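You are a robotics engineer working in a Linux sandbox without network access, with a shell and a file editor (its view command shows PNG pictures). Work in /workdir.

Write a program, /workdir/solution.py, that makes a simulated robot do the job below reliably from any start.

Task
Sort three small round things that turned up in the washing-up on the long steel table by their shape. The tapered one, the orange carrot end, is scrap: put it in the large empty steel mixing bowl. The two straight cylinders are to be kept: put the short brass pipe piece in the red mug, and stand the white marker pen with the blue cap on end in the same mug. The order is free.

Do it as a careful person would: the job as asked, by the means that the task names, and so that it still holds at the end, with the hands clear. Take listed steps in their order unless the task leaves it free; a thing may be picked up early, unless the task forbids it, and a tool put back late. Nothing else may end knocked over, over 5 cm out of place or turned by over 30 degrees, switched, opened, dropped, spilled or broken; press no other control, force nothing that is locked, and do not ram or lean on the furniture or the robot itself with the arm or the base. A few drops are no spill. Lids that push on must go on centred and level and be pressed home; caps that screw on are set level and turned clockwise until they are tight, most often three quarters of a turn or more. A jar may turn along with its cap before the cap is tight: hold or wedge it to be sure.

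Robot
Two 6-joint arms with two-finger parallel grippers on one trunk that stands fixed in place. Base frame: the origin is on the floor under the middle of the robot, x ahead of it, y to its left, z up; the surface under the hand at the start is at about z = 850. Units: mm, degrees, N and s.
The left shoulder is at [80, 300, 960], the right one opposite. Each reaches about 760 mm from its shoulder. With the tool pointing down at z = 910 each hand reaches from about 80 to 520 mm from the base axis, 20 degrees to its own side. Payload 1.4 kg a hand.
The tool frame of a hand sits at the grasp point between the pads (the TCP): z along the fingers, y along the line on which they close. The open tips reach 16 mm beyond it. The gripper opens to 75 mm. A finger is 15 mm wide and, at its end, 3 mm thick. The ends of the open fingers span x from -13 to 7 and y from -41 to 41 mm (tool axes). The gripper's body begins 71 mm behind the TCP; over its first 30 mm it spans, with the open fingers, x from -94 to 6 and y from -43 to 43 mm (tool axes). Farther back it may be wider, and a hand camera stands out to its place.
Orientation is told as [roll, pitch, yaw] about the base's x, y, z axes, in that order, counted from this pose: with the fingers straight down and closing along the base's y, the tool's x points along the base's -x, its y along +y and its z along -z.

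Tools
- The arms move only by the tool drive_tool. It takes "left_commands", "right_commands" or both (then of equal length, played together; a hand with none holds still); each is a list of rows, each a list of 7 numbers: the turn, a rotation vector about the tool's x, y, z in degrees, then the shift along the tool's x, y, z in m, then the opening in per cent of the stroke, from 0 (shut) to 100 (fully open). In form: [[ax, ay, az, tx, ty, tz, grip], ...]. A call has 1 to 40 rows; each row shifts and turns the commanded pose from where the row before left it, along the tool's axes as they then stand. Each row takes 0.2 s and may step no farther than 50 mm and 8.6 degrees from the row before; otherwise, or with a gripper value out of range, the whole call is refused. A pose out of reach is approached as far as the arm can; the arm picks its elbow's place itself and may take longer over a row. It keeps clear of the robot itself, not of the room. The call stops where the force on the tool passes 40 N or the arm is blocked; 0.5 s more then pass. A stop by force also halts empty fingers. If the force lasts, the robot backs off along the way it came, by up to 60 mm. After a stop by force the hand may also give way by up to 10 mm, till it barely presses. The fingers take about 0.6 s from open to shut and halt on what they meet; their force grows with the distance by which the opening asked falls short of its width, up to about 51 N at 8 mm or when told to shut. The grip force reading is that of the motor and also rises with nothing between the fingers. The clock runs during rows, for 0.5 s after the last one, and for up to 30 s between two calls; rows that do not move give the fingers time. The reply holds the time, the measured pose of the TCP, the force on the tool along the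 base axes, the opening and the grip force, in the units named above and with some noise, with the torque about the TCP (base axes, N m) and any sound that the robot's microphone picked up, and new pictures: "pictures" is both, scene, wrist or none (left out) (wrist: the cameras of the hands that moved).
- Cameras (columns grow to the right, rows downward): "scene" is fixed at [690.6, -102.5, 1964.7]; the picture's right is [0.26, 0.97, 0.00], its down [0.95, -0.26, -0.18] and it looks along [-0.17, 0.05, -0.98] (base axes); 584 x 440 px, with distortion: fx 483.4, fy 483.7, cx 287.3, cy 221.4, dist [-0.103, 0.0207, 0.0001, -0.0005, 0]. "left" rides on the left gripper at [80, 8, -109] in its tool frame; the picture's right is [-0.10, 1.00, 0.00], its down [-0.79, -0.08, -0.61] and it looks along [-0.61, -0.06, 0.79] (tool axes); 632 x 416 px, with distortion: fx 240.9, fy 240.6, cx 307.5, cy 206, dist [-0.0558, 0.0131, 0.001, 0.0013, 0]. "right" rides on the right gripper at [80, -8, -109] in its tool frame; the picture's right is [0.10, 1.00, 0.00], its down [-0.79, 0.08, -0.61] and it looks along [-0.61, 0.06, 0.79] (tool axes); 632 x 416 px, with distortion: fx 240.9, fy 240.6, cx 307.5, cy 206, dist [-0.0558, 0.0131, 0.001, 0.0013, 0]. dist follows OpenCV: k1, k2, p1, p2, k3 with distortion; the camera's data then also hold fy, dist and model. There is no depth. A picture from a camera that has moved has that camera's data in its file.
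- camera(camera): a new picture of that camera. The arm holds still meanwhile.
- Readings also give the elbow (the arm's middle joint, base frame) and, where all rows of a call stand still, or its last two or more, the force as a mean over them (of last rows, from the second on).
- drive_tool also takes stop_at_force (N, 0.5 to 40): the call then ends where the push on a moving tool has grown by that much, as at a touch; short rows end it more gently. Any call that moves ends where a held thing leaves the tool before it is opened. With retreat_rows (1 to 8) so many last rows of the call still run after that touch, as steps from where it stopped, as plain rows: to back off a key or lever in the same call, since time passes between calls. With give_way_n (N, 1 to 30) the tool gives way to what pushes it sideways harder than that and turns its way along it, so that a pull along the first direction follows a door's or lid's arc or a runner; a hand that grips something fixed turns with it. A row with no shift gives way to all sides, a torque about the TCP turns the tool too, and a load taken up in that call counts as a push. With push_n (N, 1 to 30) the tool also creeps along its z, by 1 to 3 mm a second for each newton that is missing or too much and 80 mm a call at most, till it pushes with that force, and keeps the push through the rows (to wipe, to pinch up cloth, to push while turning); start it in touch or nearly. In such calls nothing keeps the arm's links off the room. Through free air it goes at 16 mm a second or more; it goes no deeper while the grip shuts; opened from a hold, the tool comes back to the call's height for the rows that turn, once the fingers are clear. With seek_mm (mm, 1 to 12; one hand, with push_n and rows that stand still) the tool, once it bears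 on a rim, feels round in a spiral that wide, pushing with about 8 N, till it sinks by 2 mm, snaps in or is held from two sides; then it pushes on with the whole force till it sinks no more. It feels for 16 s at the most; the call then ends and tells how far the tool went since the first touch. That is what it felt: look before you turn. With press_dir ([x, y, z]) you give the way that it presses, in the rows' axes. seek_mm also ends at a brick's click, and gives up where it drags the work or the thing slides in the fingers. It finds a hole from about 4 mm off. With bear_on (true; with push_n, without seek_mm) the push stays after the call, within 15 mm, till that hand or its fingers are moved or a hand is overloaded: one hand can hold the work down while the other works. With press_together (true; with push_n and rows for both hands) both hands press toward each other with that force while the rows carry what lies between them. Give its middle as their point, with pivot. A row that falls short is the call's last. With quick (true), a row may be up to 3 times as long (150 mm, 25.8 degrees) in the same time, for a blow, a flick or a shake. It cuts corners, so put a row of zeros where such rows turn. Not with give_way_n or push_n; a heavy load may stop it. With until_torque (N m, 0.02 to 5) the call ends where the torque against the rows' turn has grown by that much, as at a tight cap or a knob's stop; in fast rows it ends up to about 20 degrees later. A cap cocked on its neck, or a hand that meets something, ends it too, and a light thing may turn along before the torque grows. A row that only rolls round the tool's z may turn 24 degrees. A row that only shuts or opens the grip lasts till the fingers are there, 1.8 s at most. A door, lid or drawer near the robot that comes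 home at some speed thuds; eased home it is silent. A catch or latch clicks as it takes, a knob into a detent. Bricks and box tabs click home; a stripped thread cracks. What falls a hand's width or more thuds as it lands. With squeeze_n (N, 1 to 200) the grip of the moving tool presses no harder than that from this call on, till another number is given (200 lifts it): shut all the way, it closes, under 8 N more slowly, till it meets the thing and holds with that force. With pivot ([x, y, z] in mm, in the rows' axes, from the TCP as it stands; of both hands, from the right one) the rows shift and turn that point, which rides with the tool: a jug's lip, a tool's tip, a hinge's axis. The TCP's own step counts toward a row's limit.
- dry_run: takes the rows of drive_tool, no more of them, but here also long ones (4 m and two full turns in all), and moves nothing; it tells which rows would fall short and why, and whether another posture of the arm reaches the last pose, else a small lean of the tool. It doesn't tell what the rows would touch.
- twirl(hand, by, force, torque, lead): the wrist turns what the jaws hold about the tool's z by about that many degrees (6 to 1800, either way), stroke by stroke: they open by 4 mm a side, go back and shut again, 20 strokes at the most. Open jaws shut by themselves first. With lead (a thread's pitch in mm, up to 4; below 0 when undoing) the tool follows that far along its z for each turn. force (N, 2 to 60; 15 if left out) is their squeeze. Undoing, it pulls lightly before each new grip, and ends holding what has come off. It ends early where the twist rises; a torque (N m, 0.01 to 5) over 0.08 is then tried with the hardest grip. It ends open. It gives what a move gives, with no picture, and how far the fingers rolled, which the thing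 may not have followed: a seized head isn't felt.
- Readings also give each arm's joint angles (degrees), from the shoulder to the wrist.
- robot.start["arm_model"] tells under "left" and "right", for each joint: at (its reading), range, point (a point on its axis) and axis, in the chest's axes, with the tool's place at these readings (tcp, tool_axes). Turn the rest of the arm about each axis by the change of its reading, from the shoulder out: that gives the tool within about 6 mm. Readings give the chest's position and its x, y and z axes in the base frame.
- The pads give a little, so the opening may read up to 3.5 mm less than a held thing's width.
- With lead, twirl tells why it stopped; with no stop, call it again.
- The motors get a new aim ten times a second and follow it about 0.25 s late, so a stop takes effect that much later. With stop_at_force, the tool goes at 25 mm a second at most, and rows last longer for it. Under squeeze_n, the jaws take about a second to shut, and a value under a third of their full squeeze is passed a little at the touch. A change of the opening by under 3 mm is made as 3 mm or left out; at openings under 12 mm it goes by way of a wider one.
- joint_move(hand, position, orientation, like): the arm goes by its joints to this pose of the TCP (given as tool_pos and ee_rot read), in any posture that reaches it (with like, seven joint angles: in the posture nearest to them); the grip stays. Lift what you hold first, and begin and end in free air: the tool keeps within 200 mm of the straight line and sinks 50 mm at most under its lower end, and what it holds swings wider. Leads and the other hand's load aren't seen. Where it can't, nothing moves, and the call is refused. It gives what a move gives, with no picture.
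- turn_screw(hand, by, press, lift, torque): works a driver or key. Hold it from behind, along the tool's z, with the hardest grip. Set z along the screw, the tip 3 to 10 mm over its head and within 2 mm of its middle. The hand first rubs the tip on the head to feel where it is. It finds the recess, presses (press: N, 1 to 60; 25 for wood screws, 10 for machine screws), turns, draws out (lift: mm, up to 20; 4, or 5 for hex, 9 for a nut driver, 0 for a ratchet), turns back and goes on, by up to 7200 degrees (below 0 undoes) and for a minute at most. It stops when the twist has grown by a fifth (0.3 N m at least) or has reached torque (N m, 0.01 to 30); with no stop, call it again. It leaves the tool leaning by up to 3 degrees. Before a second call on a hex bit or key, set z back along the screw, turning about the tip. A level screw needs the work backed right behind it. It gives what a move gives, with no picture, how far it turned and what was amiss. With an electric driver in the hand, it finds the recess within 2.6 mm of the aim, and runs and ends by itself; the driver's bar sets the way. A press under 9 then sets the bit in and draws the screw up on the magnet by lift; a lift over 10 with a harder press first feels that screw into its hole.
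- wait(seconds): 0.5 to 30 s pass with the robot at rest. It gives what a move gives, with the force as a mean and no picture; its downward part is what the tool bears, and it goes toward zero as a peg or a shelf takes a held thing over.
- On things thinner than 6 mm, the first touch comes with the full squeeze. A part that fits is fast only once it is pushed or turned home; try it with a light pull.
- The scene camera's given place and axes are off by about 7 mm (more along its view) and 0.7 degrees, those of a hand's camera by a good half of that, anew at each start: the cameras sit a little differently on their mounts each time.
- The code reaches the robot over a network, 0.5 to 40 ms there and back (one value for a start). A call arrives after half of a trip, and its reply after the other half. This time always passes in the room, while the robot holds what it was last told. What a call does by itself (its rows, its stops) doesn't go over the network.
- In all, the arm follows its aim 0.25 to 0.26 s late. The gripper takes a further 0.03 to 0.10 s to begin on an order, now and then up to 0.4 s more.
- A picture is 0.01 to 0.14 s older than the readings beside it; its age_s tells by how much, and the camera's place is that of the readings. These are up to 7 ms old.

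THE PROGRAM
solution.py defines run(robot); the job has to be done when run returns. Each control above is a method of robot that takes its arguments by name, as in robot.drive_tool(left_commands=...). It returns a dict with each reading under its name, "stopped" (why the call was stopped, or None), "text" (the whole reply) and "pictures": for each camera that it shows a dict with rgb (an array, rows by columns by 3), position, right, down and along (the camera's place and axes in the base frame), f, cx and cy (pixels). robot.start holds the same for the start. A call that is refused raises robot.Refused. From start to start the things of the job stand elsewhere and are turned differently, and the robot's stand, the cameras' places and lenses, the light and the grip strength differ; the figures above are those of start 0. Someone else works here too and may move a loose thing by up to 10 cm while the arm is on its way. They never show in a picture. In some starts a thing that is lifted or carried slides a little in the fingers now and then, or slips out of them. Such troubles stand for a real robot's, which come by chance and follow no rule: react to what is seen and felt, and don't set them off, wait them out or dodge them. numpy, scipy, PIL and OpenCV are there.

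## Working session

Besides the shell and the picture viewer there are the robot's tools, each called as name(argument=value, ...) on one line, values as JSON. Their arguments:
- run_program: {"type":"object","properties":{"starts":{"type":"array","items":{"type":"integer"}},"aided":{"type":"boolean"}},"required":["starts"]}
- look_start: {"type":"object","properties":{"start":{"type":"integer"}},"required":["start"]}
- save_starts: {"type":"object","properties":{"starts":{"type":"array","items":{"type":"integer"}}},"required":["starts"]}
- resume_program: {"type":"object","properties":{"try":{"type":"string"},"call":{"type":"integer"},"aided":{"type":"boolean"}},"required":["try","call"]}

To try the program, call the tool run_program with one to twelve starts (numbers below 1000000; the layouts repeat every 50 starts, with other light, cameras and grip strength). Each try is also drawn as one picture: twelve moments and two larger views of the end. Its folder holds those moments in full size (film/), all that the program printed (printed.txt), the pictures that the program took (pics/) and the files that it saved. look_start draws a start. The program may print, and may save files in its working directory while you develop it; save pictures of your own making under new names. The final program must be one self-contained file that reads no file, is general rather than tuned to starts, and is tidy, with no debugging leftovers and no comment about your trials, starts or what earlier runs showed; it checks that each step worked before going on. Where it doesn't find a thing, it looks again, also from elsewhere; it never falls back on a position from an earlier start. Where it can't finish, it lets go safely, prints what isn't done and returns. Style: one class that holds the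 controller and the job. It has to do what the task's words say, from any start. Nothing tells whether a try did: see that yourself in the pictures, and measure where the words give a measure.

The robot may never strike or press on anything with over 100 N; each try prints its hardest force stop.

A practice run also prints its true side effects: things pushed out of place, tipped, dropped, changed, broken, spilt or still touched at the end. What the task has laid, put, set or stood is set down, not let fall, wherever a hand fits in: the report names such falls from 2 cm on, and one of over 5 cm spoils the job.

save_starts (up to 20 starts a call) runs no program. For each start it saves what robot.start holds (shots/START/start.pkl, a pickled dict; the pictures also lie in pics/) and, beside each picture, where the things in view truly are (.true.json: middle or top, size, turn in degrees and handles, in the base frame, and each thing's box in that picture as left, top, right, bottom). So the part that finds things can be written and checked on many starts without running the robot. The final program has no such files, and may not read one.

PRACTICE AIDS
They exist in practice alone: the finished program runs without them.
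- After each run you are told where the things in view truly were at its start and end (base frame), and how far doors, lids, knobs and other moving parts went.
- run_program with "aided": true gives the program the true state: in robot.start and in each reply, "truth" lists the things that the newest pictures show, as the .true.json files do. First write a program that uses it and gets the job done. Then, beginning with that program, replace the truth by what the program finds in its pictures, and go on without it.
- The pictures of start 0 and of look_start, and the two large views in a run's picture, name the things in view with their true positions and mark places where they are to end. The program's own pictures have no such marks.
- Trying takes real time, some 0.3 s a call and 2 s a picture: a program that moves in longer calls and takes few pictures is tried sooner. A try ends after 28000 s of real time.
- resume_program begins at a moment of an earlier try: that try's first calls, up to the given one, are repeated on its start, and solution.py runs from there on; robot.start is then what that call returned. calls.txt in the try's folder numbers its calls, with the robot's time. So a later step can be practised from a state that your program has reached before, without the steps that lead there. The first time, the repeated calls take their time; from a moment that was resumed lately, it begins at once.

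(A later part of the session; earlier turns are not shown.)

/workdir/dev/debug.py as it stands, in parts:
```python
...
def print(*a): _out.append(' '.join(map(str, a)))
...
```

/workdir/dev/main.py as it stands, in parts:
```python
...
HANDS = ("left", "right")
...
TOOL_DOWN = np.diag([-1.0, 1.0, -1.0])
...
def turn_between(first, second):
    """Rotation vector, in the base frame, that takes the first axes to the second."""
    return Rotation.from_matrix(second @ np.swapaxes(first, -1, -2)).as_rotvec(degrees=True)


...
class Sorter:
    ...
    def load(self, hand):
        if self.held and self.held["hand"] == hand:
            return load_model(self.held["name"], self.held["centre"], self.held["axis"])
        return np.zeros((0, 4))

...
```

```bash
cd /workdir/runs; grep -v "settle" 014_start12/out.txt | cut -c1-240 | sed -n 1,62p
```

```text
[0] t=0 look scene gone=[] mug[-6.7  5.8] (0.1s)
    mug masses [2.6 0. ] {} true [-99.5 107.7 -26. ]
[0] t=0 look scene gone=[] carrot[-5.7  5.1] mug[-6.7  6.1] pen[-6.8 12. ] pipe[-6.3  5.3] (0.4s)
    route left n=27 clear=[154. 157. 139. 121. 105.  90.  76.  79.  75.  79.  83.  86.  70.  58.] (0.2s)
    route right n=24 clear=[122. 118. 110. 102.  95.  90.  86.  83.  79.  72.  65.  60.] (0.2s)
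[19] t=33 look scene gone=[] carrot[-5.7  5. ] mug[-6.6  6. ] pen[-7.  12.4] pipe[-6.2  5.8] (0.2s)
    mug masses [2.7 0. ] {} true [-99.5 107.7 -26. ]
[19] t=33 look scene gone=[] carrot[-5.7  5. ] mug[-6.5  6. ] pen[-7.  12.7] pipe[-6.2  6.1] (0.5s)
[20] opening right 35 -> 35.1 f=0.1
[22] opening right 75 -> 75.1 f=0.0
mount right [-0.6 -1.  -2.2]
    route right n=70 clear=[-75. -44. -12. -31.  -9.  39.  90.  86.  88.  67.] (0.5s)
[26] t=53 look right gone=[] carrot[-3.8  5.5] mug[1.  9.7] pen[-5.8 14.3] pipe[-3.9  6.8] (0.7s)
    route right n=54 clear=[ 48.  39.  37.  53.  74.  29. -14. -32. -18. -25. -73.] (0.4s)
[30] opening left 35 -> 35.1 f=0.1
[32] opening left 75 -> 75.1 f=0.2
mount left [0.  4.  0.6]
    route left n=38 clear=[-3. 16. 34. 55. 77. 88. 78. 71. 67. 58. 51. 48. 48.] (0.4s)
[35] t=80 look left gone=[] carrot[-2.1  3.8] mug[0.  6.3] pen[-4.  10.5] pipe[-2.2  4.7] (1.0s)
    route left n=38 clear=[53. 53. 57. 65. 72. 76. 83. 93. 75. 53. 33. 13. -5.] (0.4s)
[38] t=90 look scene gone=[] carrot[-2.5  3.5] mug[-1.6  5.3] pen[-3.7 10. ] pipe[-2.5  4.3] (0.2s)
    mug masses [2.7 0. ] {} true [-99.5 107.7 -26. ]
[38] t=90 look scene gone=[] carrot[-2.6  3.4] mug[-2.  5.] pen[-3.7  9.9] pipe[-2.6  4.3] (0.5s)
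[38] PLAN (4.5s)
[39] opening right 55 -> 55.1 f=0.1
[39] APPROACH right carrot->bowl sc=15.9 p=[470.2 129.4 878. ] az=0 tilt=48 way=[-34.9   0.   54.9] q=[ 55.  55.  54.  35. -38.  39.] op=55.0
    route right n=104 clear=[-73. -32.  14. -13.  11.  47.  97.  85.  77.  72.  75.] (0.7s)
[44] t=122 look right gone=[] carrot[-3.5  4.4] mug[-3.4  5.8] pen[-4.  10.4] pipe[-3.7  5.8] (0.7s)
[47] t=125 look right gone=[] carrot[-3.8  4.4] mug[-3.7  5.7] pen[-4.1 10.3] pipe[-3.9  5.6] (0.8s)
[50] t=129 look right gone=[] carrot[-4.1  4.4] mug[-3.7  5.7] pen[-4.1 10.1] pipe[-3.9  5.5] (0.8s)
  -> True
[51] opening right 0 -> 30.2 f=10.6
[56] t=138 look right gone=[] mug[-3.7  5.3] pen[-4. 10.] pipe[-3.9  5.6] | held c=[8.5 0.5 8.7] ax=[-74.4   0.1 -66.8] sup=0.85 op=30.2 err=[-4.1  3.7 -0.5] true=[441. 128. 925.] (0.5s)
[56] APPROACH right None-> sc=17.9 p=[348.1 -75.1 879.4] az=-24 tilt=48 way=[ 0.  0. 70.] q=[ 55.  15. 116.  34. -49.  69.] op=None
    route right n=31 clear=[59. 60. 61. 61. 61. 64. 65. 62. 53. 44. 36.] (0.3s)
[59] t=147 look right gone=['pipe'] mug[-3.8  5.2] | held c=[8.4 0.1 8.1] ax=[-74.4  -0.1 -66.8] sup=0.90 op=30.2 err=[-0.1  1.2 -1.1] true=[349. -75. 940.] (0.6s)
[63] t=152 look right gone=[] mug[-3.9  5.3] | held c=[8.6 0.1 8. ] ax=[-74.4  -0.  -66.8] sup=0.92 op=30.2 err=[-0.6  1.1 -1.2] true=[349. -77. 894.] (0.3s)
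  -> True
[67] opening right 46 -> 46.2 f=0.1
    route right n=85 clear=[ 35.  50.  80.  64.  71.  80.  22. -12. -16. -37. -66.] (0.5s)
[76] t=183 look scene gone=['carrot'] mug[-4.1  5.2] pen[-4.1 10.1] pipe[-3.9  5.6] (0.1s)
    mug masses [2.5 0. ] {} true [-99.5 107.7 -26. ]
[76] t=183 look scene gone=[] mug[-4.1  5.1] pen[-4.2 10.1] pipe[-3.8  5.7] (0.3s)
[77] opening left 75 -> 75.1 f=0.1
    route left n=34 clear=[  0.  35.  64.  90. 118. 144. 147. 145. 145. 147. 151. 160.] (0.2s)
[79] t=192 look left gone=[] mug[-3.7  5.2] pen[-3.   8.8] pipe[-3.6  5.3] (0.4s)
    route left n=33 clear=[156. 148. 144. 146. 151. 146. 124.  95.  68.  40.   9.] (0.2s)
[82] opening right 75 -> 75.1 f=0.0
    route right n=44 clear=[-85. -67. -33. -51. -31.   8.  46.  87.  98.  83.  61.] (0.2s)
[85] t=213 look right gone=[] mug[-3.6  5.3] pipe[-3.6  5.2] (0.3s)
    route right n=56 clear=[ 49.  72.  84.  93.  56.  17. -19. -31. -31. -26. -63. -84.] (0.3s)
[89] opening left 75 -> 75.1 f=0.1
    route left n=25 clear=[ -5.  11.  24.  36.  48.  62.  75.  88. 102. 115. 128. 141. 152.] (0.2s)
[91] t=234 look left gone=[] mug[-3.3  4.9] pen[-2.8  7.4] pipe[-3.5  4.9] (0.5s)
    route left n=25 clear=[144. 131. 117. 104.  91.  78.  64.  50.  38.  26.  15.  -0. -15.] (0.2s)
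[94] opening right 75 -> 75.1 f=0.1
    route right n=32 clear=[-82. -68. -43. -42. -35. -26.   3.  22.  36.  50.  57.] (0.2s)
[96] t=249 look right gone=[] pen[-2.8  7.2] pipe[-3.6  4.9] (0.4s)
    route right n=34 clear=[ 57.  41.  19.  -6. -12.   1.   3. -11. -28. -48. -67. -84.] (0.3s)
Setback: no way found to take what is left
[99] t=258 look scene gone=[] mug[-3.6  4.6] pen[-2.8  7.1] pipe[-3.6  4.8] (0.1s)
    mug masses [2.7 0. ] {} true [-99.5 107.7 -26. ]
```

View /workdir/runs/014_start12/film.png

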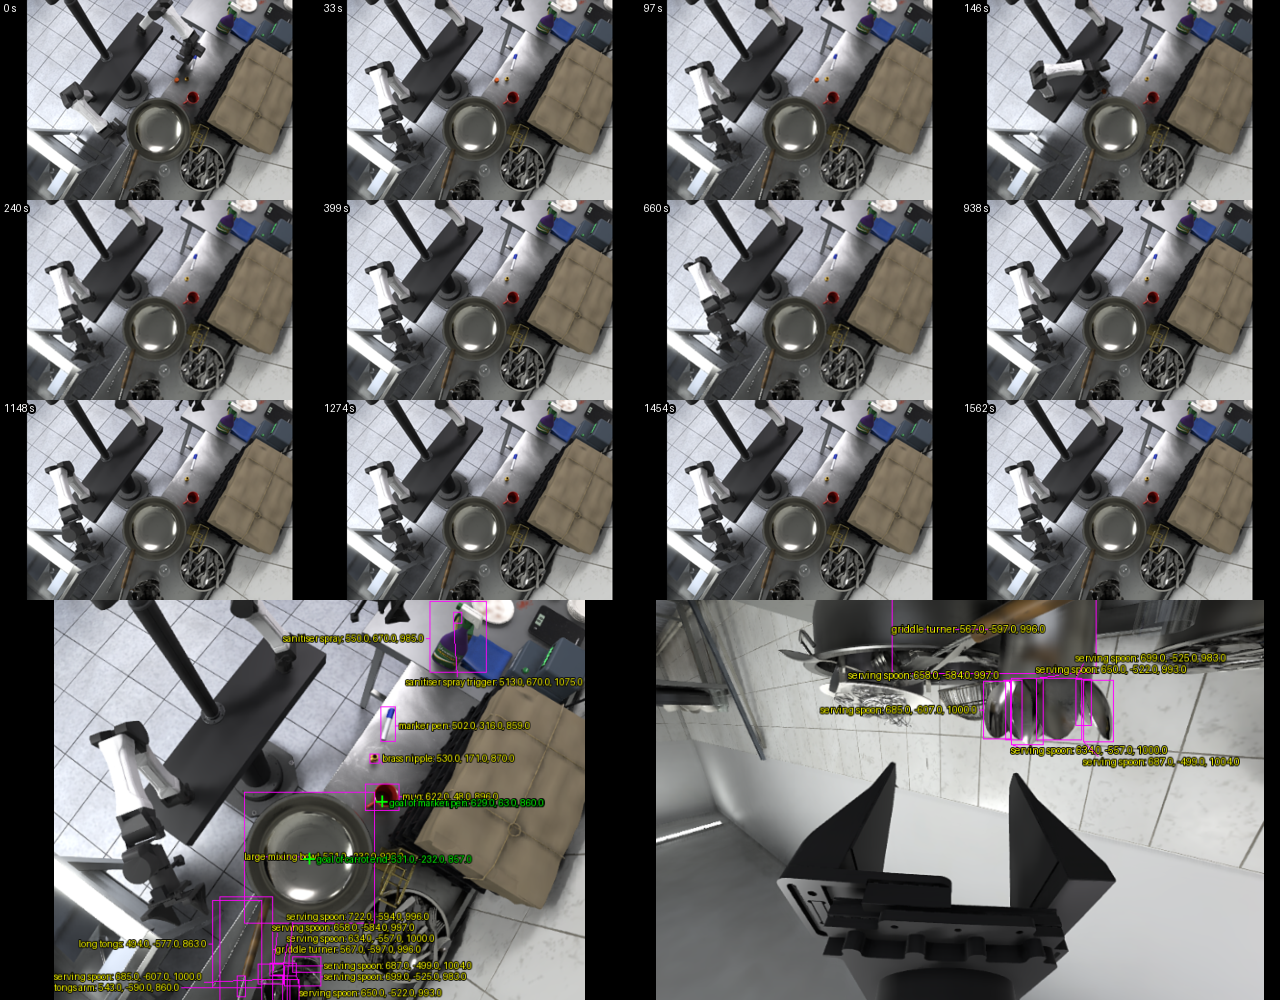

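```bash
cd /workdir/runs && grep -v "settle\|route" 014_start13/out.txt | cut -c1-220 | sed -n 14,36p; echo; grep -v "settle\|route" 014_start16/out.txt | cut -c1-220 | sed -n 14,90p
```

```text
[36] t=80 look left gone=[] carrot[-1.9  8.4] mug[-1.5  7.6] pen[0.8 8.9] pipe[-1.6  8. ] (1.1s)
[40] t=92 look scene gone=[] carrot[-1.8  8.4] mug[-1.4  7.6] pen[0.8 8.8] pipe[-1.6  8. ] (0.3s)
    mug masses [3.8 0. ] {} true [-143.7   28.   -26. ]
[40] t=92 look scene gone=[] carrot[-1.7  8.3] mug[-1.4  7.6] pen[0.8 8.8] pipe[-1.7  8. ] (0.5s)
[40] PLAN (2.1s)
[41] opening left 52 -> 51.9 f=0.1
[41] APPROACH left pipe->mug sc=7.8 p=[485.  116.  892.3] az=-60 tilt=48 way=[-17.4  30.2  54.9] q=[-15.  22. 108.  11. -34.  34.] op=52.0
[44] t=106 look left gone=[] carrot[-1.7  7.9] mug[-1.4  7. ] pipe[-1.6  7.3] (0.9s)
[48] t=111 look left gone=[] carrot[-2.   7.9] mug[-1.8  6.6] pipe[-1.9  7.1] (1.0s)
[51] t=114 look left gone=[] carrot[-2.  8.] mug[-2.   6.4] pipe[-1.9  7.1] (1.0s)
  -> True
[52] opening left 0 -> 21.4 f=40.9
Setback: a move of the left arm ended early (stopped in row 4 (left hand): the held thing left the tool; the commanded pose is now the measured one)
[57] opening left 28 -> 28.1 f=0.1
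[61] t=134 look scene gone=[] carrot[-1.9  7.9] mug[-1.9  6.7] pen[0.4 7.8] (0.2s)
    mug masses [3.9 0. ] {} true [-1432.7   625.   -882. ]
[61] t=134 look scene gone=[] carrot[-1.8  7.8] mug[-1.8  6.7] pen[0.4 7.9] pipe(LYING)[ 1358.1 -1215.8] (0.6s)
[61] PLAN (2.4s)
[62] opening right 55 -> 55.0 f=0.1
[62] APPROACH right carrot->bowl sc=38.4 p=[475.   37.4 872.7] az=18 tilt=24 way=[-17.1  -5.6  62.5] q=[41. 48. 60. 45. -9. 24.] op=55.0
[66] t=154 look right gone=[] carrot[-2.3  7.1] pen[0.1 7.5] (0.6s)
[69] t=157 look right gone=[] carrot[-2.4  6.8] pen[0.3 7.2] (0.6s)
[73] t=162 look right gone=[] carrot[-2.5  7.5] (0.6s)

[36] t=76 look left gone=[] carrot[-2.5  3.3] mug[-3.1  3.4] pipe[-2.6  3.4] (0.9s)
[40] t=88 look scene gone=[] carrot[-2.5  3.2] mug[-3.1  3.2] pen[-4.3  4.3] pipe[-2.6  3.4] (0.2s)
    mug masses [4.1 0. ] {} true [-155.9  108.9  -26. ]
[40] t=88 look scene gone=[] carrot[-2.5  3.1] mug[-3.   3.1] pen[-4.3  4.4] pipe[-2.6  3.3] (0.5s)
[40] PLAN (1.9s)
[41] opening right 52 -> 52.0 f=0.1
[41] APPROACH right pipe->mug sc=0.8 p=[516.1 107.9 891.8] az=-6 tilt=54 way=[-38.6   4.1  52.2] q=[ 50.  58.  50.  33. -41.  43.] op=52.0
[45] t=108 look right gone=[] carrot[-2.4  3.3] mug[-2.9  3.3] pen[-4.3  3.9] pipe[-2.7  3. ] (1.0s)
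[49] t=113 look right gone=[] carrot[-2.7  3.4] pen[-4.4  3.5] pipe[-2.9  2.4] (0.9s)
[52] t=116 look right gone=['pipe'] carrot[-2.8  3.5] pen[-4.4  3.4] (0.8s)
[53] t=116 look scene gone=['pipe'] carrot[-2.8  3.3] mug[-3.3  2.9] pen[-4.3  3.6] (0.4s)
Setback: the pipe is not where it was
[61] t=138 look scene gone=[] carrot[-2.8  3.2] mug[-3.3  2.8] pen[-4.4  3.7] pipe[-3.   2.5] (0.3s)
    mug masses [4.2 0. ] {} true [-155.9  108.9  -26. ]
[61] t=138 look scene gone=[] carrot[-2.7  3.1] mug[-3.3  2.8] pen[-4.5  3.7] pipe[-3.1  2.5] (0.5s)
[61] PLAN (1.9s)
[62] opening left 52 -> 52.0 f=0.0
[62] APPROACH left pipe->mug sc=2.5 p=[515.7 106.  891.8] az=6 tilt=54 way=[-38.6  -4.1  52.2] q=[-30.  26. 106.   2.  27. -22.] op=52.0
[65] t=152 look left gone=[] carrot[-1.7  3.5] mug[-2.3  3.2] pen[-3.1  3.1] pipe[-1.8  3.1] (0.9s)
[69] t=157 look left gone=[] carrot[-1.6  3.8] mug[-2.2  3.4] pen[-3.2  2.6] pipe[-1.6  3.3] (0.8s)
[72] t=161 look left gone=[] carrot[-1.9  4. ] pen[-3.2  2.4] pipe[-1.4  3.3] (0.8s)
  -> True
[73] opening left 0 -> 21.4 f=43.0
Setback: a move of the left arm ended early (stopped in row 4 (left hand): the held thing left the tool; the commanded pose is now the measured one)
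[75] opening left 28 -> 28.1 f=0.1
[81] t=180 look scene gone=[] carrot[-1.9  3.8] mug[-2.4  3.2] pen[-3.2  2.6] (0.2s)
    mug masses [4.1 0. ] {} true [-164.9  107.9  -26. ]
[81] t=180 look scene gone=[] carrot[-1.9  3.7] mug[-2.4  3. ] pen[-3.3  2.8] pipe[-2.6  2.9] (0.5s)
[81] PLAN (1.7s)
[82] opening right 52 -> 52.0 f=0.1
[82] APPROACH right pipe->mug sc=6.1 p=[507.2 104.8 891.8] az=12 tilt=54 way=[-37.9  -8.1  52.2] q=[ 48.  45.  76.   9. -27.  24.] op=52.0
[86] t=197 look right gone=[] carrot[-1.9  3.5] mug[-2.3  3.2] pen[-3.   2.5] pipe[-2.5  3. ] (0.6s)
[91] t=202 look right gone=[] carrot[-2.1  3.5] mug[-2.5  3. ] pen[-2.7  2.2] pipe[-2.4  2.8] (0.7s)
[94] t=206 look right gone=['pipe'] carrot[-2.   3.3] pen[-2.3  2. ] (0.6s)
[95] t=206 look scene gone=[] carrot[-2.1  3.2] mug[-2.6  2.6] pen[-2.4  2.3] pipe[-2.6  2.7] (0.3s)
  -> True
[97] opening right 0 -> 21.7 f=42.5
Setback: a move of the right arm ended early (stopped in row 4 (right hand): the held thing left the tool; the commanded pose is now the measured one)
[102] opening right 28 -> 28.1 f=0.1
[107] t=231 look scene gone=[] carrot[-2.   3.1] mug[-2.7  2.6] pen[-2.6  2.5] (0.1s)
    mug masses [4. 0.] {} true [  91.1   30.9 -876. ]
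[107] t=231 look scene gone=[] carrot[-2.  3.] mug[-2.7  2.5] pen[-2.7  2.7] (0.3s)
[108] opening left 75 -> 74.8 f=0.0
[111] t=244 look left gone=[] carrot[-2.2  3.1] mug[-2.7  2.6] (0.3s)
[115] opening right 75 -> 74.4 f=0.1
[118] t=270 look right gone=[] carrot[-2.5  3.4] mug[-2.8  2.6] pen[-2.9  2.8] (0.4s)
[122] opening left 75 -> 74.8 f=0.0
[124] t=290 look left gone=[] carrot[-2.6  3.3] mug[-2.7  2.7] pen[-3.   2.6] (0.4s)
[127] opening right 75 -> 74.4 f=0.1
[130] t=310 look right gone=[] carrot[-2.4  2.9] mug[-2.3  2.6] (0.4s)
[133] PLAN (1.4s)
[134] opening right 55 -> 55.4 f=0.1
[134] APPROACH right carrot->bowl sc=41.5 p=[524.2 -22.4 872.6] az=12 tilt=30 way=[-21.9  -4.6  61. ] q=[32. 45. 68. 36. -8. 19.] op=55.0
[138] t=338 look right gone=[] carrot[-2.3  2.7] mug[-2.3  2.5] pen[-3.   2.4] (0.7s)
[141] t=341 look right gone=[] carrot[-2.2  2. ] pen[-2.3  2.2] (0.6s)
[146] t=346 look right gone=[] carrot[-2.3  1.8] pen[-2.   2.1] (0.6s)
  -> True
[147] opening right 0 -> 31.9 f=15.7
[152] t=355 look right gone=[] pen[-2.3  2.4] | held c=[1.8 0.3 4.7] ax=[-50.   -0.  -86.6] sup=0.86 op=31.9 err=[-2.4  3.7  0.9] true=[506. -31. 928.] (0.4s)
[152] APPROACH right bowl-> sc=21.2 p=[ 644.4 -302.3  878.1] az=-36 tilt=48 way=[  0.   0. 125.] q=[  5.  47.  71.  20. -28.  31.] op=None
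[155] t=366 look right gone=[] | held c=[1.6 0.2 5.1] ax=[-49.9   0.  -86.6] sup=0.77 op=31.9 err=[-1.   3.7  0.8] true=[ 648. -305.  999.] (0.2s)
[162] t=372 look right gone=[] | held c=[1.7 0.2 4.7] ax=[-50.    0.  -86.6] sup=0.71 op=31.9 err=[-1.8  3.8  0.1] true=[ 648. -306.  921.] (0.2s)
  -> True
[168] opening right 48 -> 47.9 f=0.1
[179] t=405 look scene gone=[] carrot[-3.2  2.3] mug[-3.   2.5] pen[-3.   2.9] (0.2s)
    mug masses [3.9 0. ] {} true [  91.1   30.9 -876. ]
[179] t=405 look scene gone=[] carrot[-3.1  2.1] mug[-3.   2.5] pen[-3.1  3. ] (0.4s)
[180] opening left 75 -> 74.8 f=0.0
[183] t=417 look left gone=[] carrot[-3.2  1.7] mug[-3.1  2.6] pen[-3.4  2.9] (0.5s)
[187] opening right 75 -> 74.9 f=0.0
[190] t=440 look right gone=[] carrot[-2.5  2.4] mug[-3.1  2.6] pen[-3.4  2.9] (0.4s)
[194] opening left 75 -> 74.8 f=0.0
[197] t=462 look left gone=[] mug[-3.1  2.7] pen[-3.6  2.7] (0.3s)
[201] opening right 75 -> 74.9 f=0.1
[204] t=485 look right gone=[] carrot[-2.2  3.5] mug[-3.   3.1] pen[-3.7  2.9] (0.5s)
Setback: no way found to take what is left
[208] t=497 look scene gone=[] carrot[-2.2  3.3] mug[-3.   2.9] pen[-3.7  3.1] (0.2s)
```

```bash
cd /workdir/dev && cat > ts.py <<'E'
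# true place of a thing in the tool frame over calls
exec(open('rep.py').read().split("if __name__")[0])
run,hand,key,a,b=sys.argv[1:6]; key={'pen':'marker pen','pipe':'brass nipple','carrot':'carrot end'}[key]
L=pickle.load(open(f'../runs/{run}/log.pkl','rb')); n=-1
for name,k,r in L:
    if name=='look': continue
    n+=1
    if int(a)<=n<=int(b) and hand+'_tool_pos' in r:
        T={t['name']:t for t in r.get('truth') or []}; p=np.array(r[hand+'_tool_pos'])
        c=np.array(T[key]['centre']) if key in T else np.full(3,np.nan)
        print(n,name[:3],'t',r['time'],'tcp',p,'thing-tcp',c-p,'op',r[hand+'_opening'],'f',r[hand+'_gripper_force'],(r['stopped'] or '')[:20],r.get('sound') or '')
E
python3 ts.py 014_start13 left pipe 51 58; python3 ts.py 014_start16 left pipe 72 76;  python3 ts.py 014_start16 right pipe 96 103; python3 ts.py 013_start10 right pipe 55 60; python3 ts.py 012_start5 left pen 138 144; python3 ts.py 013_start10 left pen 226 237
grep -n "gone=\['pipe'\]" ../runs/014_start1[456]/out.txt | cut -c1-100
```

```text
52 dri t 117.4 tcp [487.3 105.4 897.9] thing-tcp [  1.7  -1.4 -27.9] op 21.4 f 40.9  
53 dri t 118.7 tcp [482.2 115.8 908.2] thing-tcp [  0.8  -2.8 -28.2] op 21.4 f 41.4  
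54 dri t 120.0 tcp [478.6 120.4 926.1] thing-tcp [  1.4  -3.4 -28.1] op 21.4 f 41.3  
55 dri t 121.4 tcp [472.2 130.  937. ] thing-tcp [  0.8  -3.  -29. ] op 21.4 f 40.7  
56 dri t 122.8 tcp [470.7 135.1 958.1] thing-tcp [-303.7  108.9 -860.1] op 0.0 f 0.1 stopped in row 4 (le 
57 dri t 124.1 tcp [470.7 135.1 957.8] thing-tcp [-1265.7   570.9  -940.8] op 28.1 f 0.1  
58 dri t 125.5 tcp [467.3 137.3 949.8] thing-tcp [-1267.3   563.7  -935.8] op 28.1 f 0.1  
73 dri t 163.7 tcp [525.4 108.3 884.5] thing-tcp [ -1.4  -4.3 -14.5] op 21.4 f 43.0  
74 dri t 165.2 tcp [514.1 107.  898.9] thing-tcp [  0.9  -4.  -28.9] op 0.0 f 5.1 stopped in row 4 (le 
75 dri t 166.6 tcp [514.4 107.5 898.7] thing-tcp [  0.6  -4.5 -28.7] op 28.1 f 0.1  
76 dri t 167.9 tcp [505.6 106.  909.1] thing-tcp [  9.4  -3.  -39.1] op 28.1 f 0.0  
96 dri t 207.6 tcp [509.7 104.1 897.1] thing-tcp [  5.3  -1.1 -27.1] op 52.0 f 0.1  
97 dri t 209.5 tcp [510.  104.1 897.1] thing-tcp [  5.   -0.1 -27.1] op 21.7 f 42.5  
98 dri t 210.9 tcp [500.9 100.5 903.1] thing-tcp [  7.1  -3.5 -28.1] op 21.7 f 42.7  
99 dri t 212.2 tcp [489.3 100.2 919. ] thing-tcp [  6.7  -3.2 -27. ] op 21.7 f 42.8  
100 dri t 213.6 tcp [480.8  99.2 934.8] thing-tcp [  7.2  -3.2 -26.8] op 21.7 f 42.6  
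101 dri t 215.7 tcp [471.   96.2 946.8] thing-tcp [ 286.   -67.2 -900.8] op 0.0 f 3.3 stopped in row 4 (ri 
102 dri t 217.1 tcp [471.2  95.9 946.9] thing-tcp [ 299.8  -69.9 -926.9] op 28.1 f 0.1  
103 dri t 218.4 tcp [470.2  96.6 947.6] thing-tcp [ 300.8  -70.6 -927.6] op 28.1 f 0.1  
55 dri t 120.9 tcp [500.6  23.6 901.7] thing-tcp [  8.4  -8.6 -31.7] op 51.9 f 0.1  
56 dri t 122.9 tcp [500.5  24.1 901.4] thing-tcp [  8.5  -9.1 -31.4] op 21.6 f 42.5  
57 dri t 124.2 tcp [490.2  24.4 909.7] thing-tcp [  8.8 -10.4 -32.7] op 21.6 f 42.0  
58 dri t 126.5 tcp [482.6  24.6 927.5] thing-tcp [ 13.4 -17.6 -57.5] op 0.0 f 8.1 stopped in row 4 (ri 
59 dri t 128.3 tcp [482.7  24.3 927.6] thing-tcp [ 13.3 -17.3 -57.6] op 27.9 f 0.0  
60 dri t 129.6 tcp [473.5  26.7 941.9] thing-tcp [ 22.5 -19.7 -71.9] op 27.9 f 0.0  
138 dri t 268.0 tcp [603.6 248.3 877. ] thing-tcp [-46.6   8.7 -18. ] op 41.7 f 0.0  
139 dri t 270.4 tcp [606.4 248.1 881.1] thing-tcp [-49.4   8.9 -20.1] op 16.8 f 26.0  
140 dri t 271.7 tcp [600.1 249.1 890.4] thing-tcp [-50.1   8.9 -19.4] op 16.8 f 26.1  
141 dri t 273.1 tcp [593.8 250.6 905.4] thing-tcp [-49.8   7.4 -19.4] op 16.8 f 26.2  
142 dri t 275.3 tcp [591.4 249.7 926. ] thing-tcp [-33.4   3.3 -67. ] op 0.0 f 31.4 stopped in row 4 (le 
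143 dri t 276.7 tcp [590.6 249.8 926.9] thing-tcp [-32.6   3.2 -67.9] op 28.1 f 0.1  
144 dri t 278.0 tcp [581.1 251.3 937. ] thing-tcp [-23.1   1.7 -78. ] op 28.1 f 0.1  
226 dri t 478.4 tcp [468.7  49.7 922.1] thing-tcp [-16.7 -56.7 -10.1] op 16.8 f 26.9  
227 dri t 479.8 tcp [468.9  49.3 934.8] thing-tcp [-16.9 -56.3  -9.8] op 16.8 f 26.7  
229 dri t 484.9 tcp [468.9  49.4 934.6] thing-tcp [-16.9 -56.4  -9.6] op 16.8 f 26.6  
230 dri t 493.7 tcp [469.   49.4 934.5] thing-tcp [-17.  -56.4  -9.5] op 16.8 f 27.1  
231 dri t 496.9 tcp [469.   49.5 934.5] thing-tcp [-17.  -56.5 -10.5] op 16.8 f 27.2  
233 dri t 506.4 tcp [ 574.6   -2.4 1056.4] thing-tcp [-28.6 -17.6 -56.4] op 16.8 f 27.4  
234 dri t 511.5 tcp [ 618.3   -6.3 1101.2] thing-tcp [ -2.3  -1.7 -67.2] op 16.8 f 27.8  
235 dri t 512.8 tcp [ 619.8   -6.7 1101.2] thing-tcp [ -1.8  -1.3 -68.2] op 16.8 f 26.6  
../runs/014_start14/out.txt:36:[61] t=126 look left gone=['pipe'] carrot[ 4.4 -0.1] (0.9s)
../runs/014_start14/out.txt:49:[81] t=167 look left gone=['pipe'] carrot[ 4.8 -0.2] (0.8s)
../runs/014_start15/out.txt:28:[45] t=112 look left gone=['pipe'] carrot[4.8 5.7] mug[4.6 4.9] (0.6s
../runs/014_start15/out.txt:36:[58] t=139 look left gone=['pipe'] carrot[4.9 5.4] mug[4.  5.6] pen[3
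../runs/014_start15/out.txt:49:[78] t=186 look left gone=['pipe'] carrot[5.  5.2] mug[4.  5.4] pen[3
../runs/014_start15/out.txt:75:[117] t=271 look left gone=['pipe'] carrot[4.9 4.5] mug[4.1 4.9] pen[
../runs/014_start15/out.txt:88:[137] t=319 look left gone=['pipe'] carrot[5.1 4.3] mug[4.1 4.9] pen[
../runs/014_start15/out.txt:101:[157] t=364 look left gone=['pipe'] carrot[4.8 4.3] mug[4.2 4.8] pen
../runs/014_start16/out.txt:30:[52] t=116 look right gone=['pipe'] carrot[-2.8  3.5] pen[-4.4  3.4] 
../runs/014_start16/out.txt:31:[53] t=116 look scene gone=['pipe'] carrot[-2.8  3.3] mug[-3.3  2.9] 
../runs/014_start16/out.txt:59:[94] t=206 look right gone=['pipe'] carrot[-2.   3.3] pen[-2.3  2. ] 
```

```bash
cd /workdir/dev && cat > tj.py <<'E'
# jumps of held things in the tool frame
exec(open('rep.py').read().split("if __name__")[0])
import glob,os
KEY={'pen':'marker pen','pipe':'brass nipple','carrot':'carrot end'}
for d in sorted(sum([glob.glob(f'../runs/{a}_start*') for a in sys.argv[1:]],[])):
    L=pickle.load(open(d+'/log.pkl','rb')); n=-1; last={}; grip={}; t0={}; tot=0
    for name,k,r in L:
        if name=='look': continue
        n+=1
        if 'left_tool_pos' not in r: continue
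        for h in HANDS:
            if h+'_commands' in k: grip[h]=k[h+'_commands'][-1][6]
            if grip.get(h,1)>0: last.pop(h,None); continue
            p=np.array(r[h+'_tool_pos']); A=Rotation.from_euler('xyz',r[h+'_ee_rot'],degrees=True).as_matrix()@TOOL_DOWN
            T={t['name']:np.array(t['centre']) for t in r.get('truth') or []}
            if h not in last:
                c=min([x for x in KEY if KEY[x] in T],key=lambda x:np.linalg.norm(T[KEY[x]]-p),default=None); t0[h]=r['time']
                if c is None: continue
            else: c=last[h][0]
            if KEY[c] not in T: continue
            v=(T[KEY[c]]-p)@A
            if h in last:
                _,v0,p0,A0,tl=last[h]; mv=np.linalg.norm(p-p0)+3*np.linalg.norm(turn_between(A0,A)); tot+=r['time']-tl
                if np.linalg.norm(v-v0)>2.6+0.03*mv: print(os.path.basename(d),n,c,f"t+{r['time']-t0[h]:.0f} moved {mv:.0f} jump tool",v-v0,'base',A@(v-v0),'z',T[KEY[c]][2],'op',r[h+'_opening'])
            last[h]=(c,v,p,A,r['time'])
E
python3 tj.py 009 011 012 013 014 | cut -c1-170
```

```text
009_start4 67 pipe t+23 moved 60 jump tool [-6.6  2.2 -0.7] base [4.9 1.7 4.7] z 956.0 op 21.6
009_start4 73 pipe t+31 moved 6 jump tool [-1.   3.3 -0.4] base [1.  3.3 0.8] z 932.0 op 21.6
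009_start4 204 pen t+75 moved 7 jump tool [-0.1  2.6 -1.2] base [1.5 2.4 0.4] z 1025.0 op 22.4
009_start4 207 pen t+77 moved 27 jump tool [ 1.3 -2.9  1.4] base [-1.9 -2.4 -1.6] z 998.0 op 22.4
009_start4 213 pen t+84 moved 23 jump tool [ 1.5  2.8 -1.2] base [ 1.2  3.  -1.1] z 980.0 op 22.4
009_start4 216 pen t+94 moved 91 jump tool [ 1.3 -7.   2.3] base [-6.4 -3.4 -1.8] z 1018.0 op 22.4
009_start4 217 pen t+95 moved 13 jump tool [ 0.5  3.5 -2.5] base [2.8 3.2 0.2] z 1016.0 op 22.4
009_start4 220 pen t+97 moved 25 jump tool [-4.3  1.5  1.4] base [ 2.3 -2.2  3.5] z 997.0 op 22.4
009_start4 227 pen t+106 moved 25 jump tool [ 2.9 -2.1  0.3] base [-2.2  0.1 -2.9] z 1023.0 op 22.4
009_start4 241 pen t+130 moved 23 jump tool [ 2.9 -2.   2. ] base [-1.1 -2.5 -3. ] z 962.0 op 22.4
011_start0 62 pipe t+18 moved 6 jump tool [-0.8  2.8 -0.4] base [1.3 2.5 0.6] z 975.0 op 21.5
011_start0 171 pen t+34 moved 4 jump tool [-1.3 -1.4  2.4] base [-0.7 -2.7  1.3] z 996.0 op 17.0
011_start0 172 pen t+35 moved 5 jump tool [-0.6  2.5 -2.7] base [1.7 3.2 0.7] z 996.0 op 17.0
011_start0 195 pen t+78 moved 11 jump tool [ 6.   0.7 -2.4] base [-1.1  2.4 -6. ] z 937.0 op 17.0
011_start0 208 pen t+107 moved 16 jump tool [-0.3  3.1 -0.4] base [1.4 2.8 0.2] z 1008.0 op 16.8
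011_start0 216 pen t+116 moved 6 jump tool [-0.2 -3.2 -0. ] base [-1.6 -2.7  0.4] z 926.0 op 16.8
011_start1 64 pipe t+11 moved 186 jump tool [ 6.  -1.2 -6. ] base [-3.8 -7.6  0.8] z 976.0 op 21.5
011_start1 98 carrot t+1 moved 15 jump tool [ 0.1 -2.6  2.5] base [ 2.2 -2.7 -0.8] z 874.0 op 34.0
011_start1 105 carrot t+21 moved 6 jump tool [ 0.9 -2.7 -0.2] base [ 0.2 -2.8 -0.4] z 998.0 op 34.0
011_start1 151 pen t+25 moved 388 jump tool [15.3 -5.4 -3.9] base [ -8.4  -1.  -14.5] z 1026.0 op 22.6
011_start1 174 pen t+46 moved 5 jump tool [ 0.1  2.2 -1.7] base [0.2 2.8 0.1] z 924.0 op 22.6
011_start1 175 pen t+48 moved 14 jump tool [ 1.6 -2.2  1.6] base [-0.4 -2.6 -1.8] z 924.0 op 22.6
011_start2 60 pipe t+17 moved 13 jump tool [ 0.3 -3.4 -1. ] base [-2.2 -2.7  0.7] z 969.0 op 21.6
011_start2 62 pipe t+19 moved 20 jump tool [-0.2 -3.5 -1.1] base [-2.  -2.9  1.2] z 952.0 op 21.6
011_start2 91 carrot t+1 moved 14 jump tool [ 0.5 -2.2  2.3] base [ 1.4 -2.5 -1.4] z 872.0 op 31.7
011_start2 178 pen t+28 moved 120 jump tool [2.8 6.4 3.9] base [-5.6 -5.7 -1. ] z 940.0 op 22.5
011_start3 128 carrot t+18 moved 6 jump tool [ 1.9 -2.4  0.6] base [ 0.  -2.5 -1.8] z 993.0 op 33.7
011_start3 460 pen t+1 moved 15 jump tool [ 2.6 -1.4  1.5] base [ 0.4  3.2 -0.7] z 872.0 op 17.0
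011_start3 475 pen t+33 moved 13 jump tool [ 2.6 -2.7 -1.6] base [-1.3 -3.  -2.5] z 996.0 op 17.0
011_start3 523 pen t+108 moved 20 jump tool [ 2.  -0.5 -2.7] base [-2.6 -1.4 -1.7] z 1031.0 op 17.0
012_start3 55 pipe t+1 moved 15 jump tool [-0.9 -3.1  2.9] base [-2.5 -3.5 -1. ] z 877.0 op 21.4
012_start4 93 carrot t+1 moved 15 jump tool [-1.   3.2  1.5] base [-1.6  3.2 -0.7] z 875.0 op 31.5
012_start4 99 carrot t+14 moved 14 jump tool [-0.6 -2.8  1. ] base [ 0.4 -2.9 -0.8] z 991.0 op 30.6
012_start4 136 pen t+1 moved 16 jump tool [2.7 2.2 1.4] base [-1.5 -3.3 -0.7] z 873.0 op 23.1
012_start5 142 pen t+5 moved 24 jump tool [ 2.1 -1.8 49.7] base [ 16.1  -4.5 -46.9] z 859.0 op 0.0
012_start5 187 pen t+39 moved 13 jump tool [ 3.2  0.7 -0.2] base [ 0.4  0.5 -3.2] z 933.0 op 16.8
012_start7 58 pipe t+1 moved 13 jump tool [-0.5 -3.4  2.2] base [ 2.1 -3.4 -0.7] z 871.0 op 21.8
012_start7 64 pipe t+14 moved 4 jump tool [-0.3 -2.6  0.7] base [ 1.8 -2.1 -0.2] z 979.0 op 21.6
012_start7 75 pipe t+27 moved 3 jump tool [-0.4 -2.8  0.5] base [ 1.8 -2.3  0.1] z 911.0 op 21.6
012_start7 186 pen t+15 moved 429 jump tool [18.5 12.9  4.5] base [ -5.5   7.5 -21. ] z 977.0 op 16.8
012_start7 187 pen t+20 moved 153 jump tool [ 6.2 -9.1 -0.6] base [-4.4 -8.1 -6. ] z 1018.0 op 16.8
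012_start7 191 pen t+23 moved 20 jump tool [-0.8  3.1  0.8] base [1.8 2.7 0.6] z 1003.0 op 16.8
012_start8 93 carrot t+1 moved 14 jump tool [-0.5 -3.3  1.4] base [ 2.3 -2.5 -1.2] z 870.0 op 31.7
012_start8 153 pen t+28 moved 10 jump tool [ 1.6  4.2 -1.3] base [ 2.3  3.9 -1. ] z 1008.0 op 22.3
012_start8 166 pen t+54 moved 13 jump tool [1.2 3.2 0.7] base [ 1.5  2.9 -1.3] z 1009.0 op 22.3
012_start8 179 pen t+78 moved 11 jump tool [ 1.8  3.1 -1. ] base [ 0.9  3.4 -1.3] z 1009.0 op 22.3
012_start8 198 pen t+126 moved 3 jump tool [ 1.6 -3.  -1.6] base [-1.8 -3.2 -0.9] z 1021.0 op 22.3
012_start8 205 pen t+135 moved 22 jump tool [1.6 2.5 2.2] base [ 1.2  2.7 -2.2] z 1008.0 op 22.3
012_start8 263 pen t+1 moved 15 jump tool [-1.1 -2.3  1.8] base [-0.8 -2.9 -0.7] z 867.0 op 22.3
013_start10 58 pipe t+4 moved 23 jump tool [15.8 -7.  19.8] base [  4.4  -7.4 -24.8] z 870.0 op 0.0
013_start11 105 carrot t+16 moved 7 jump tool [-1.3 -3.2  1.4] base [ 0.3 -3.7 -0. ] z 999.0 op 31.3
013_start11 157 pen t+38 moved 18 jump tool [-0.5  3.1  0.5] base [1.7 2.7 0.3] z 1012.0 op 16.8
013_start11 163 pen t+43 moved 15 jump tool [ 1.1 -4.3 -0.6] base [-2.3 -3.8 -0.9] z 989.0 op 16.8
013_start11 166 pen t+54 moved 141 jump tool [-0.  -0.1  8.3] base [ 7.7  2.5 -1.8] z 1042.0 op 16.8
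013_start11 181 pen t+73 moved 15 jump tool [ 3.5 -2.8 -2.4] base [-2.1 -3.7 -2.8] z 953.0 op 16.8
013_start11 204 pen t+110 moved 18 jump tool [ 3.1 -3.9  1.4] base [-2.3 -3.3 -3.3] z 963.0 op 16.8
013_start11 219 pen t+142 moved 22 jump tool [1.7 3.  0.9] base [ 1.6  2.6 -1.9] z 1010.0 op 16.8
013_start5 95 carrot t+15 moved 8 jump tool [-0.4 -3.   1.5] base [ 1.  -3.1 -0.8] z 993.0 op 32.0
013_start5 98 carrot t+17 moved 20 jump tool [ 0.1  3.3 -0.5] base [-0.   3.3  0.3] z 975.0 op 32.0
013_start5 107 carrot t+26 moved 4 jump tool [-0.1 -2.7  1.4] base [ 0.7 -2.8 -1. ] z 873.0 op 32.0
013_start5 149 pen t+35 moved 26 jump tool [-0.1 -3.   2.6] base [-1.7 -3.6  0.1] z 1007.0 op 16.8
013_start5 156 pen t+42 moved 25 jump tool [-1.1  2.5 -2.6] base [1.3 3.4 1.1] z 1000.0 op 16.8
013_start5 160 pen t+57 moved 95 jump tool [-1.1 -4.5 -3.4] base [-1.3 -5.4  1.5] z 1034.0 op 16.8
013_start5 164 pen t+61 moved 18 jump tool [1.2 1.8 2.3] base [ 1.3  2.5 -1.4] z 1013.0 op 16.8
013_start8 152 pen t+38 moved 3 jump tool [0.8 2.8 1.4] base [ 1.2  2.8 -1.1] z 1026.0 op 22.5
014_start12 52 carrot t+1 moved 15 jump tool [-0.5 -2.3  2.2] base [ 2.1 -2.3 -0.9] z 871.0 op 30.2
014_start13 56 pipe t+5 moved 26 jump tool [ 788.5 -239.2  343.1] base [-305.1  112.3 -831.2] z 98.0 op 0.0
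014_start13 81 carrot t+13 moved 374 jump tool [ 5.6 15.  -3.6] base [-2.7 16.1  1.3] z 995.0 op 32.0
014_start13 85 carrot t+16 moved 21 jump tool [-2.9 -2.3  3. ] base [ 3.3 -3.1 -1.4] z 975.0 op 32.0
014_start13 132 pen t+1 moved 17 jump tool [-5.4 -3.5 15.1] base [  4.   -0.3 -15.9] z 859.0 op 16.8
014_start13 133 pen t+3 moved 11 jump tool [-3.5 -0.8  7.9] base [ 1.1  0.  -8.6] z 859.0 op 0.0
014_start14 104 pipe t+1 moved 15 jump tool [-0.1 -3.4  1.6] base [-1.9 -3.1 -0.9] z 870.0 op 21.6
014_start14 199 pen t+32 moved 5 jump tool [ 0.4 -2.7  0.5] base [-0.8 -2.6 -0.5] z 1029.0 op 16.9
014_start16 74 pipe t+2 moved 19 jump tool [ 9.8  0.  10.9] base [  2.3   0.4 -14.4] z 870.0 op 0.0
014_start16 98 pipe t+1 moved 15 jump tool [-0.3 -3.6  1.9] base [ 2.4 -3.1 -0.9] z 875.0 op 21.7
014_start16 101 pipe t+6 moved 16 jump tool [ 563.5 -167.6  707.2] base [ 278.9  -64.  -874. ] z 46.0 op 0.0
```

```bash
cd /workdir/dev && python3 rep.py 014_start14 61 81 014_start15 45 58 78 117 014_start16 52 94 72 2>&1 | cut -c1-200
```

```text
61 ({'carrot'}, {'pipe'}) None
81 ({'carrot'}, {'pipe'}) None
45 ({'mug', 'carrot'}, {'pipe'}) None
58 ({'pen', 'mug', 'carrot'}, {'pipe'}) None
78 ({'pen', 'mug', 'carrot'}, {'pipe'}) None
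117 ({'pen', 'mug', 'carrot'}, {'pipe'}) None
52 ({'pen', 'carrot'}, {'pipe'}) None
94 ({'pen', 'carrot'}, {'pipe'}) None
72 ({'pen', 'pipe', 'carrot'}, set()) None
```

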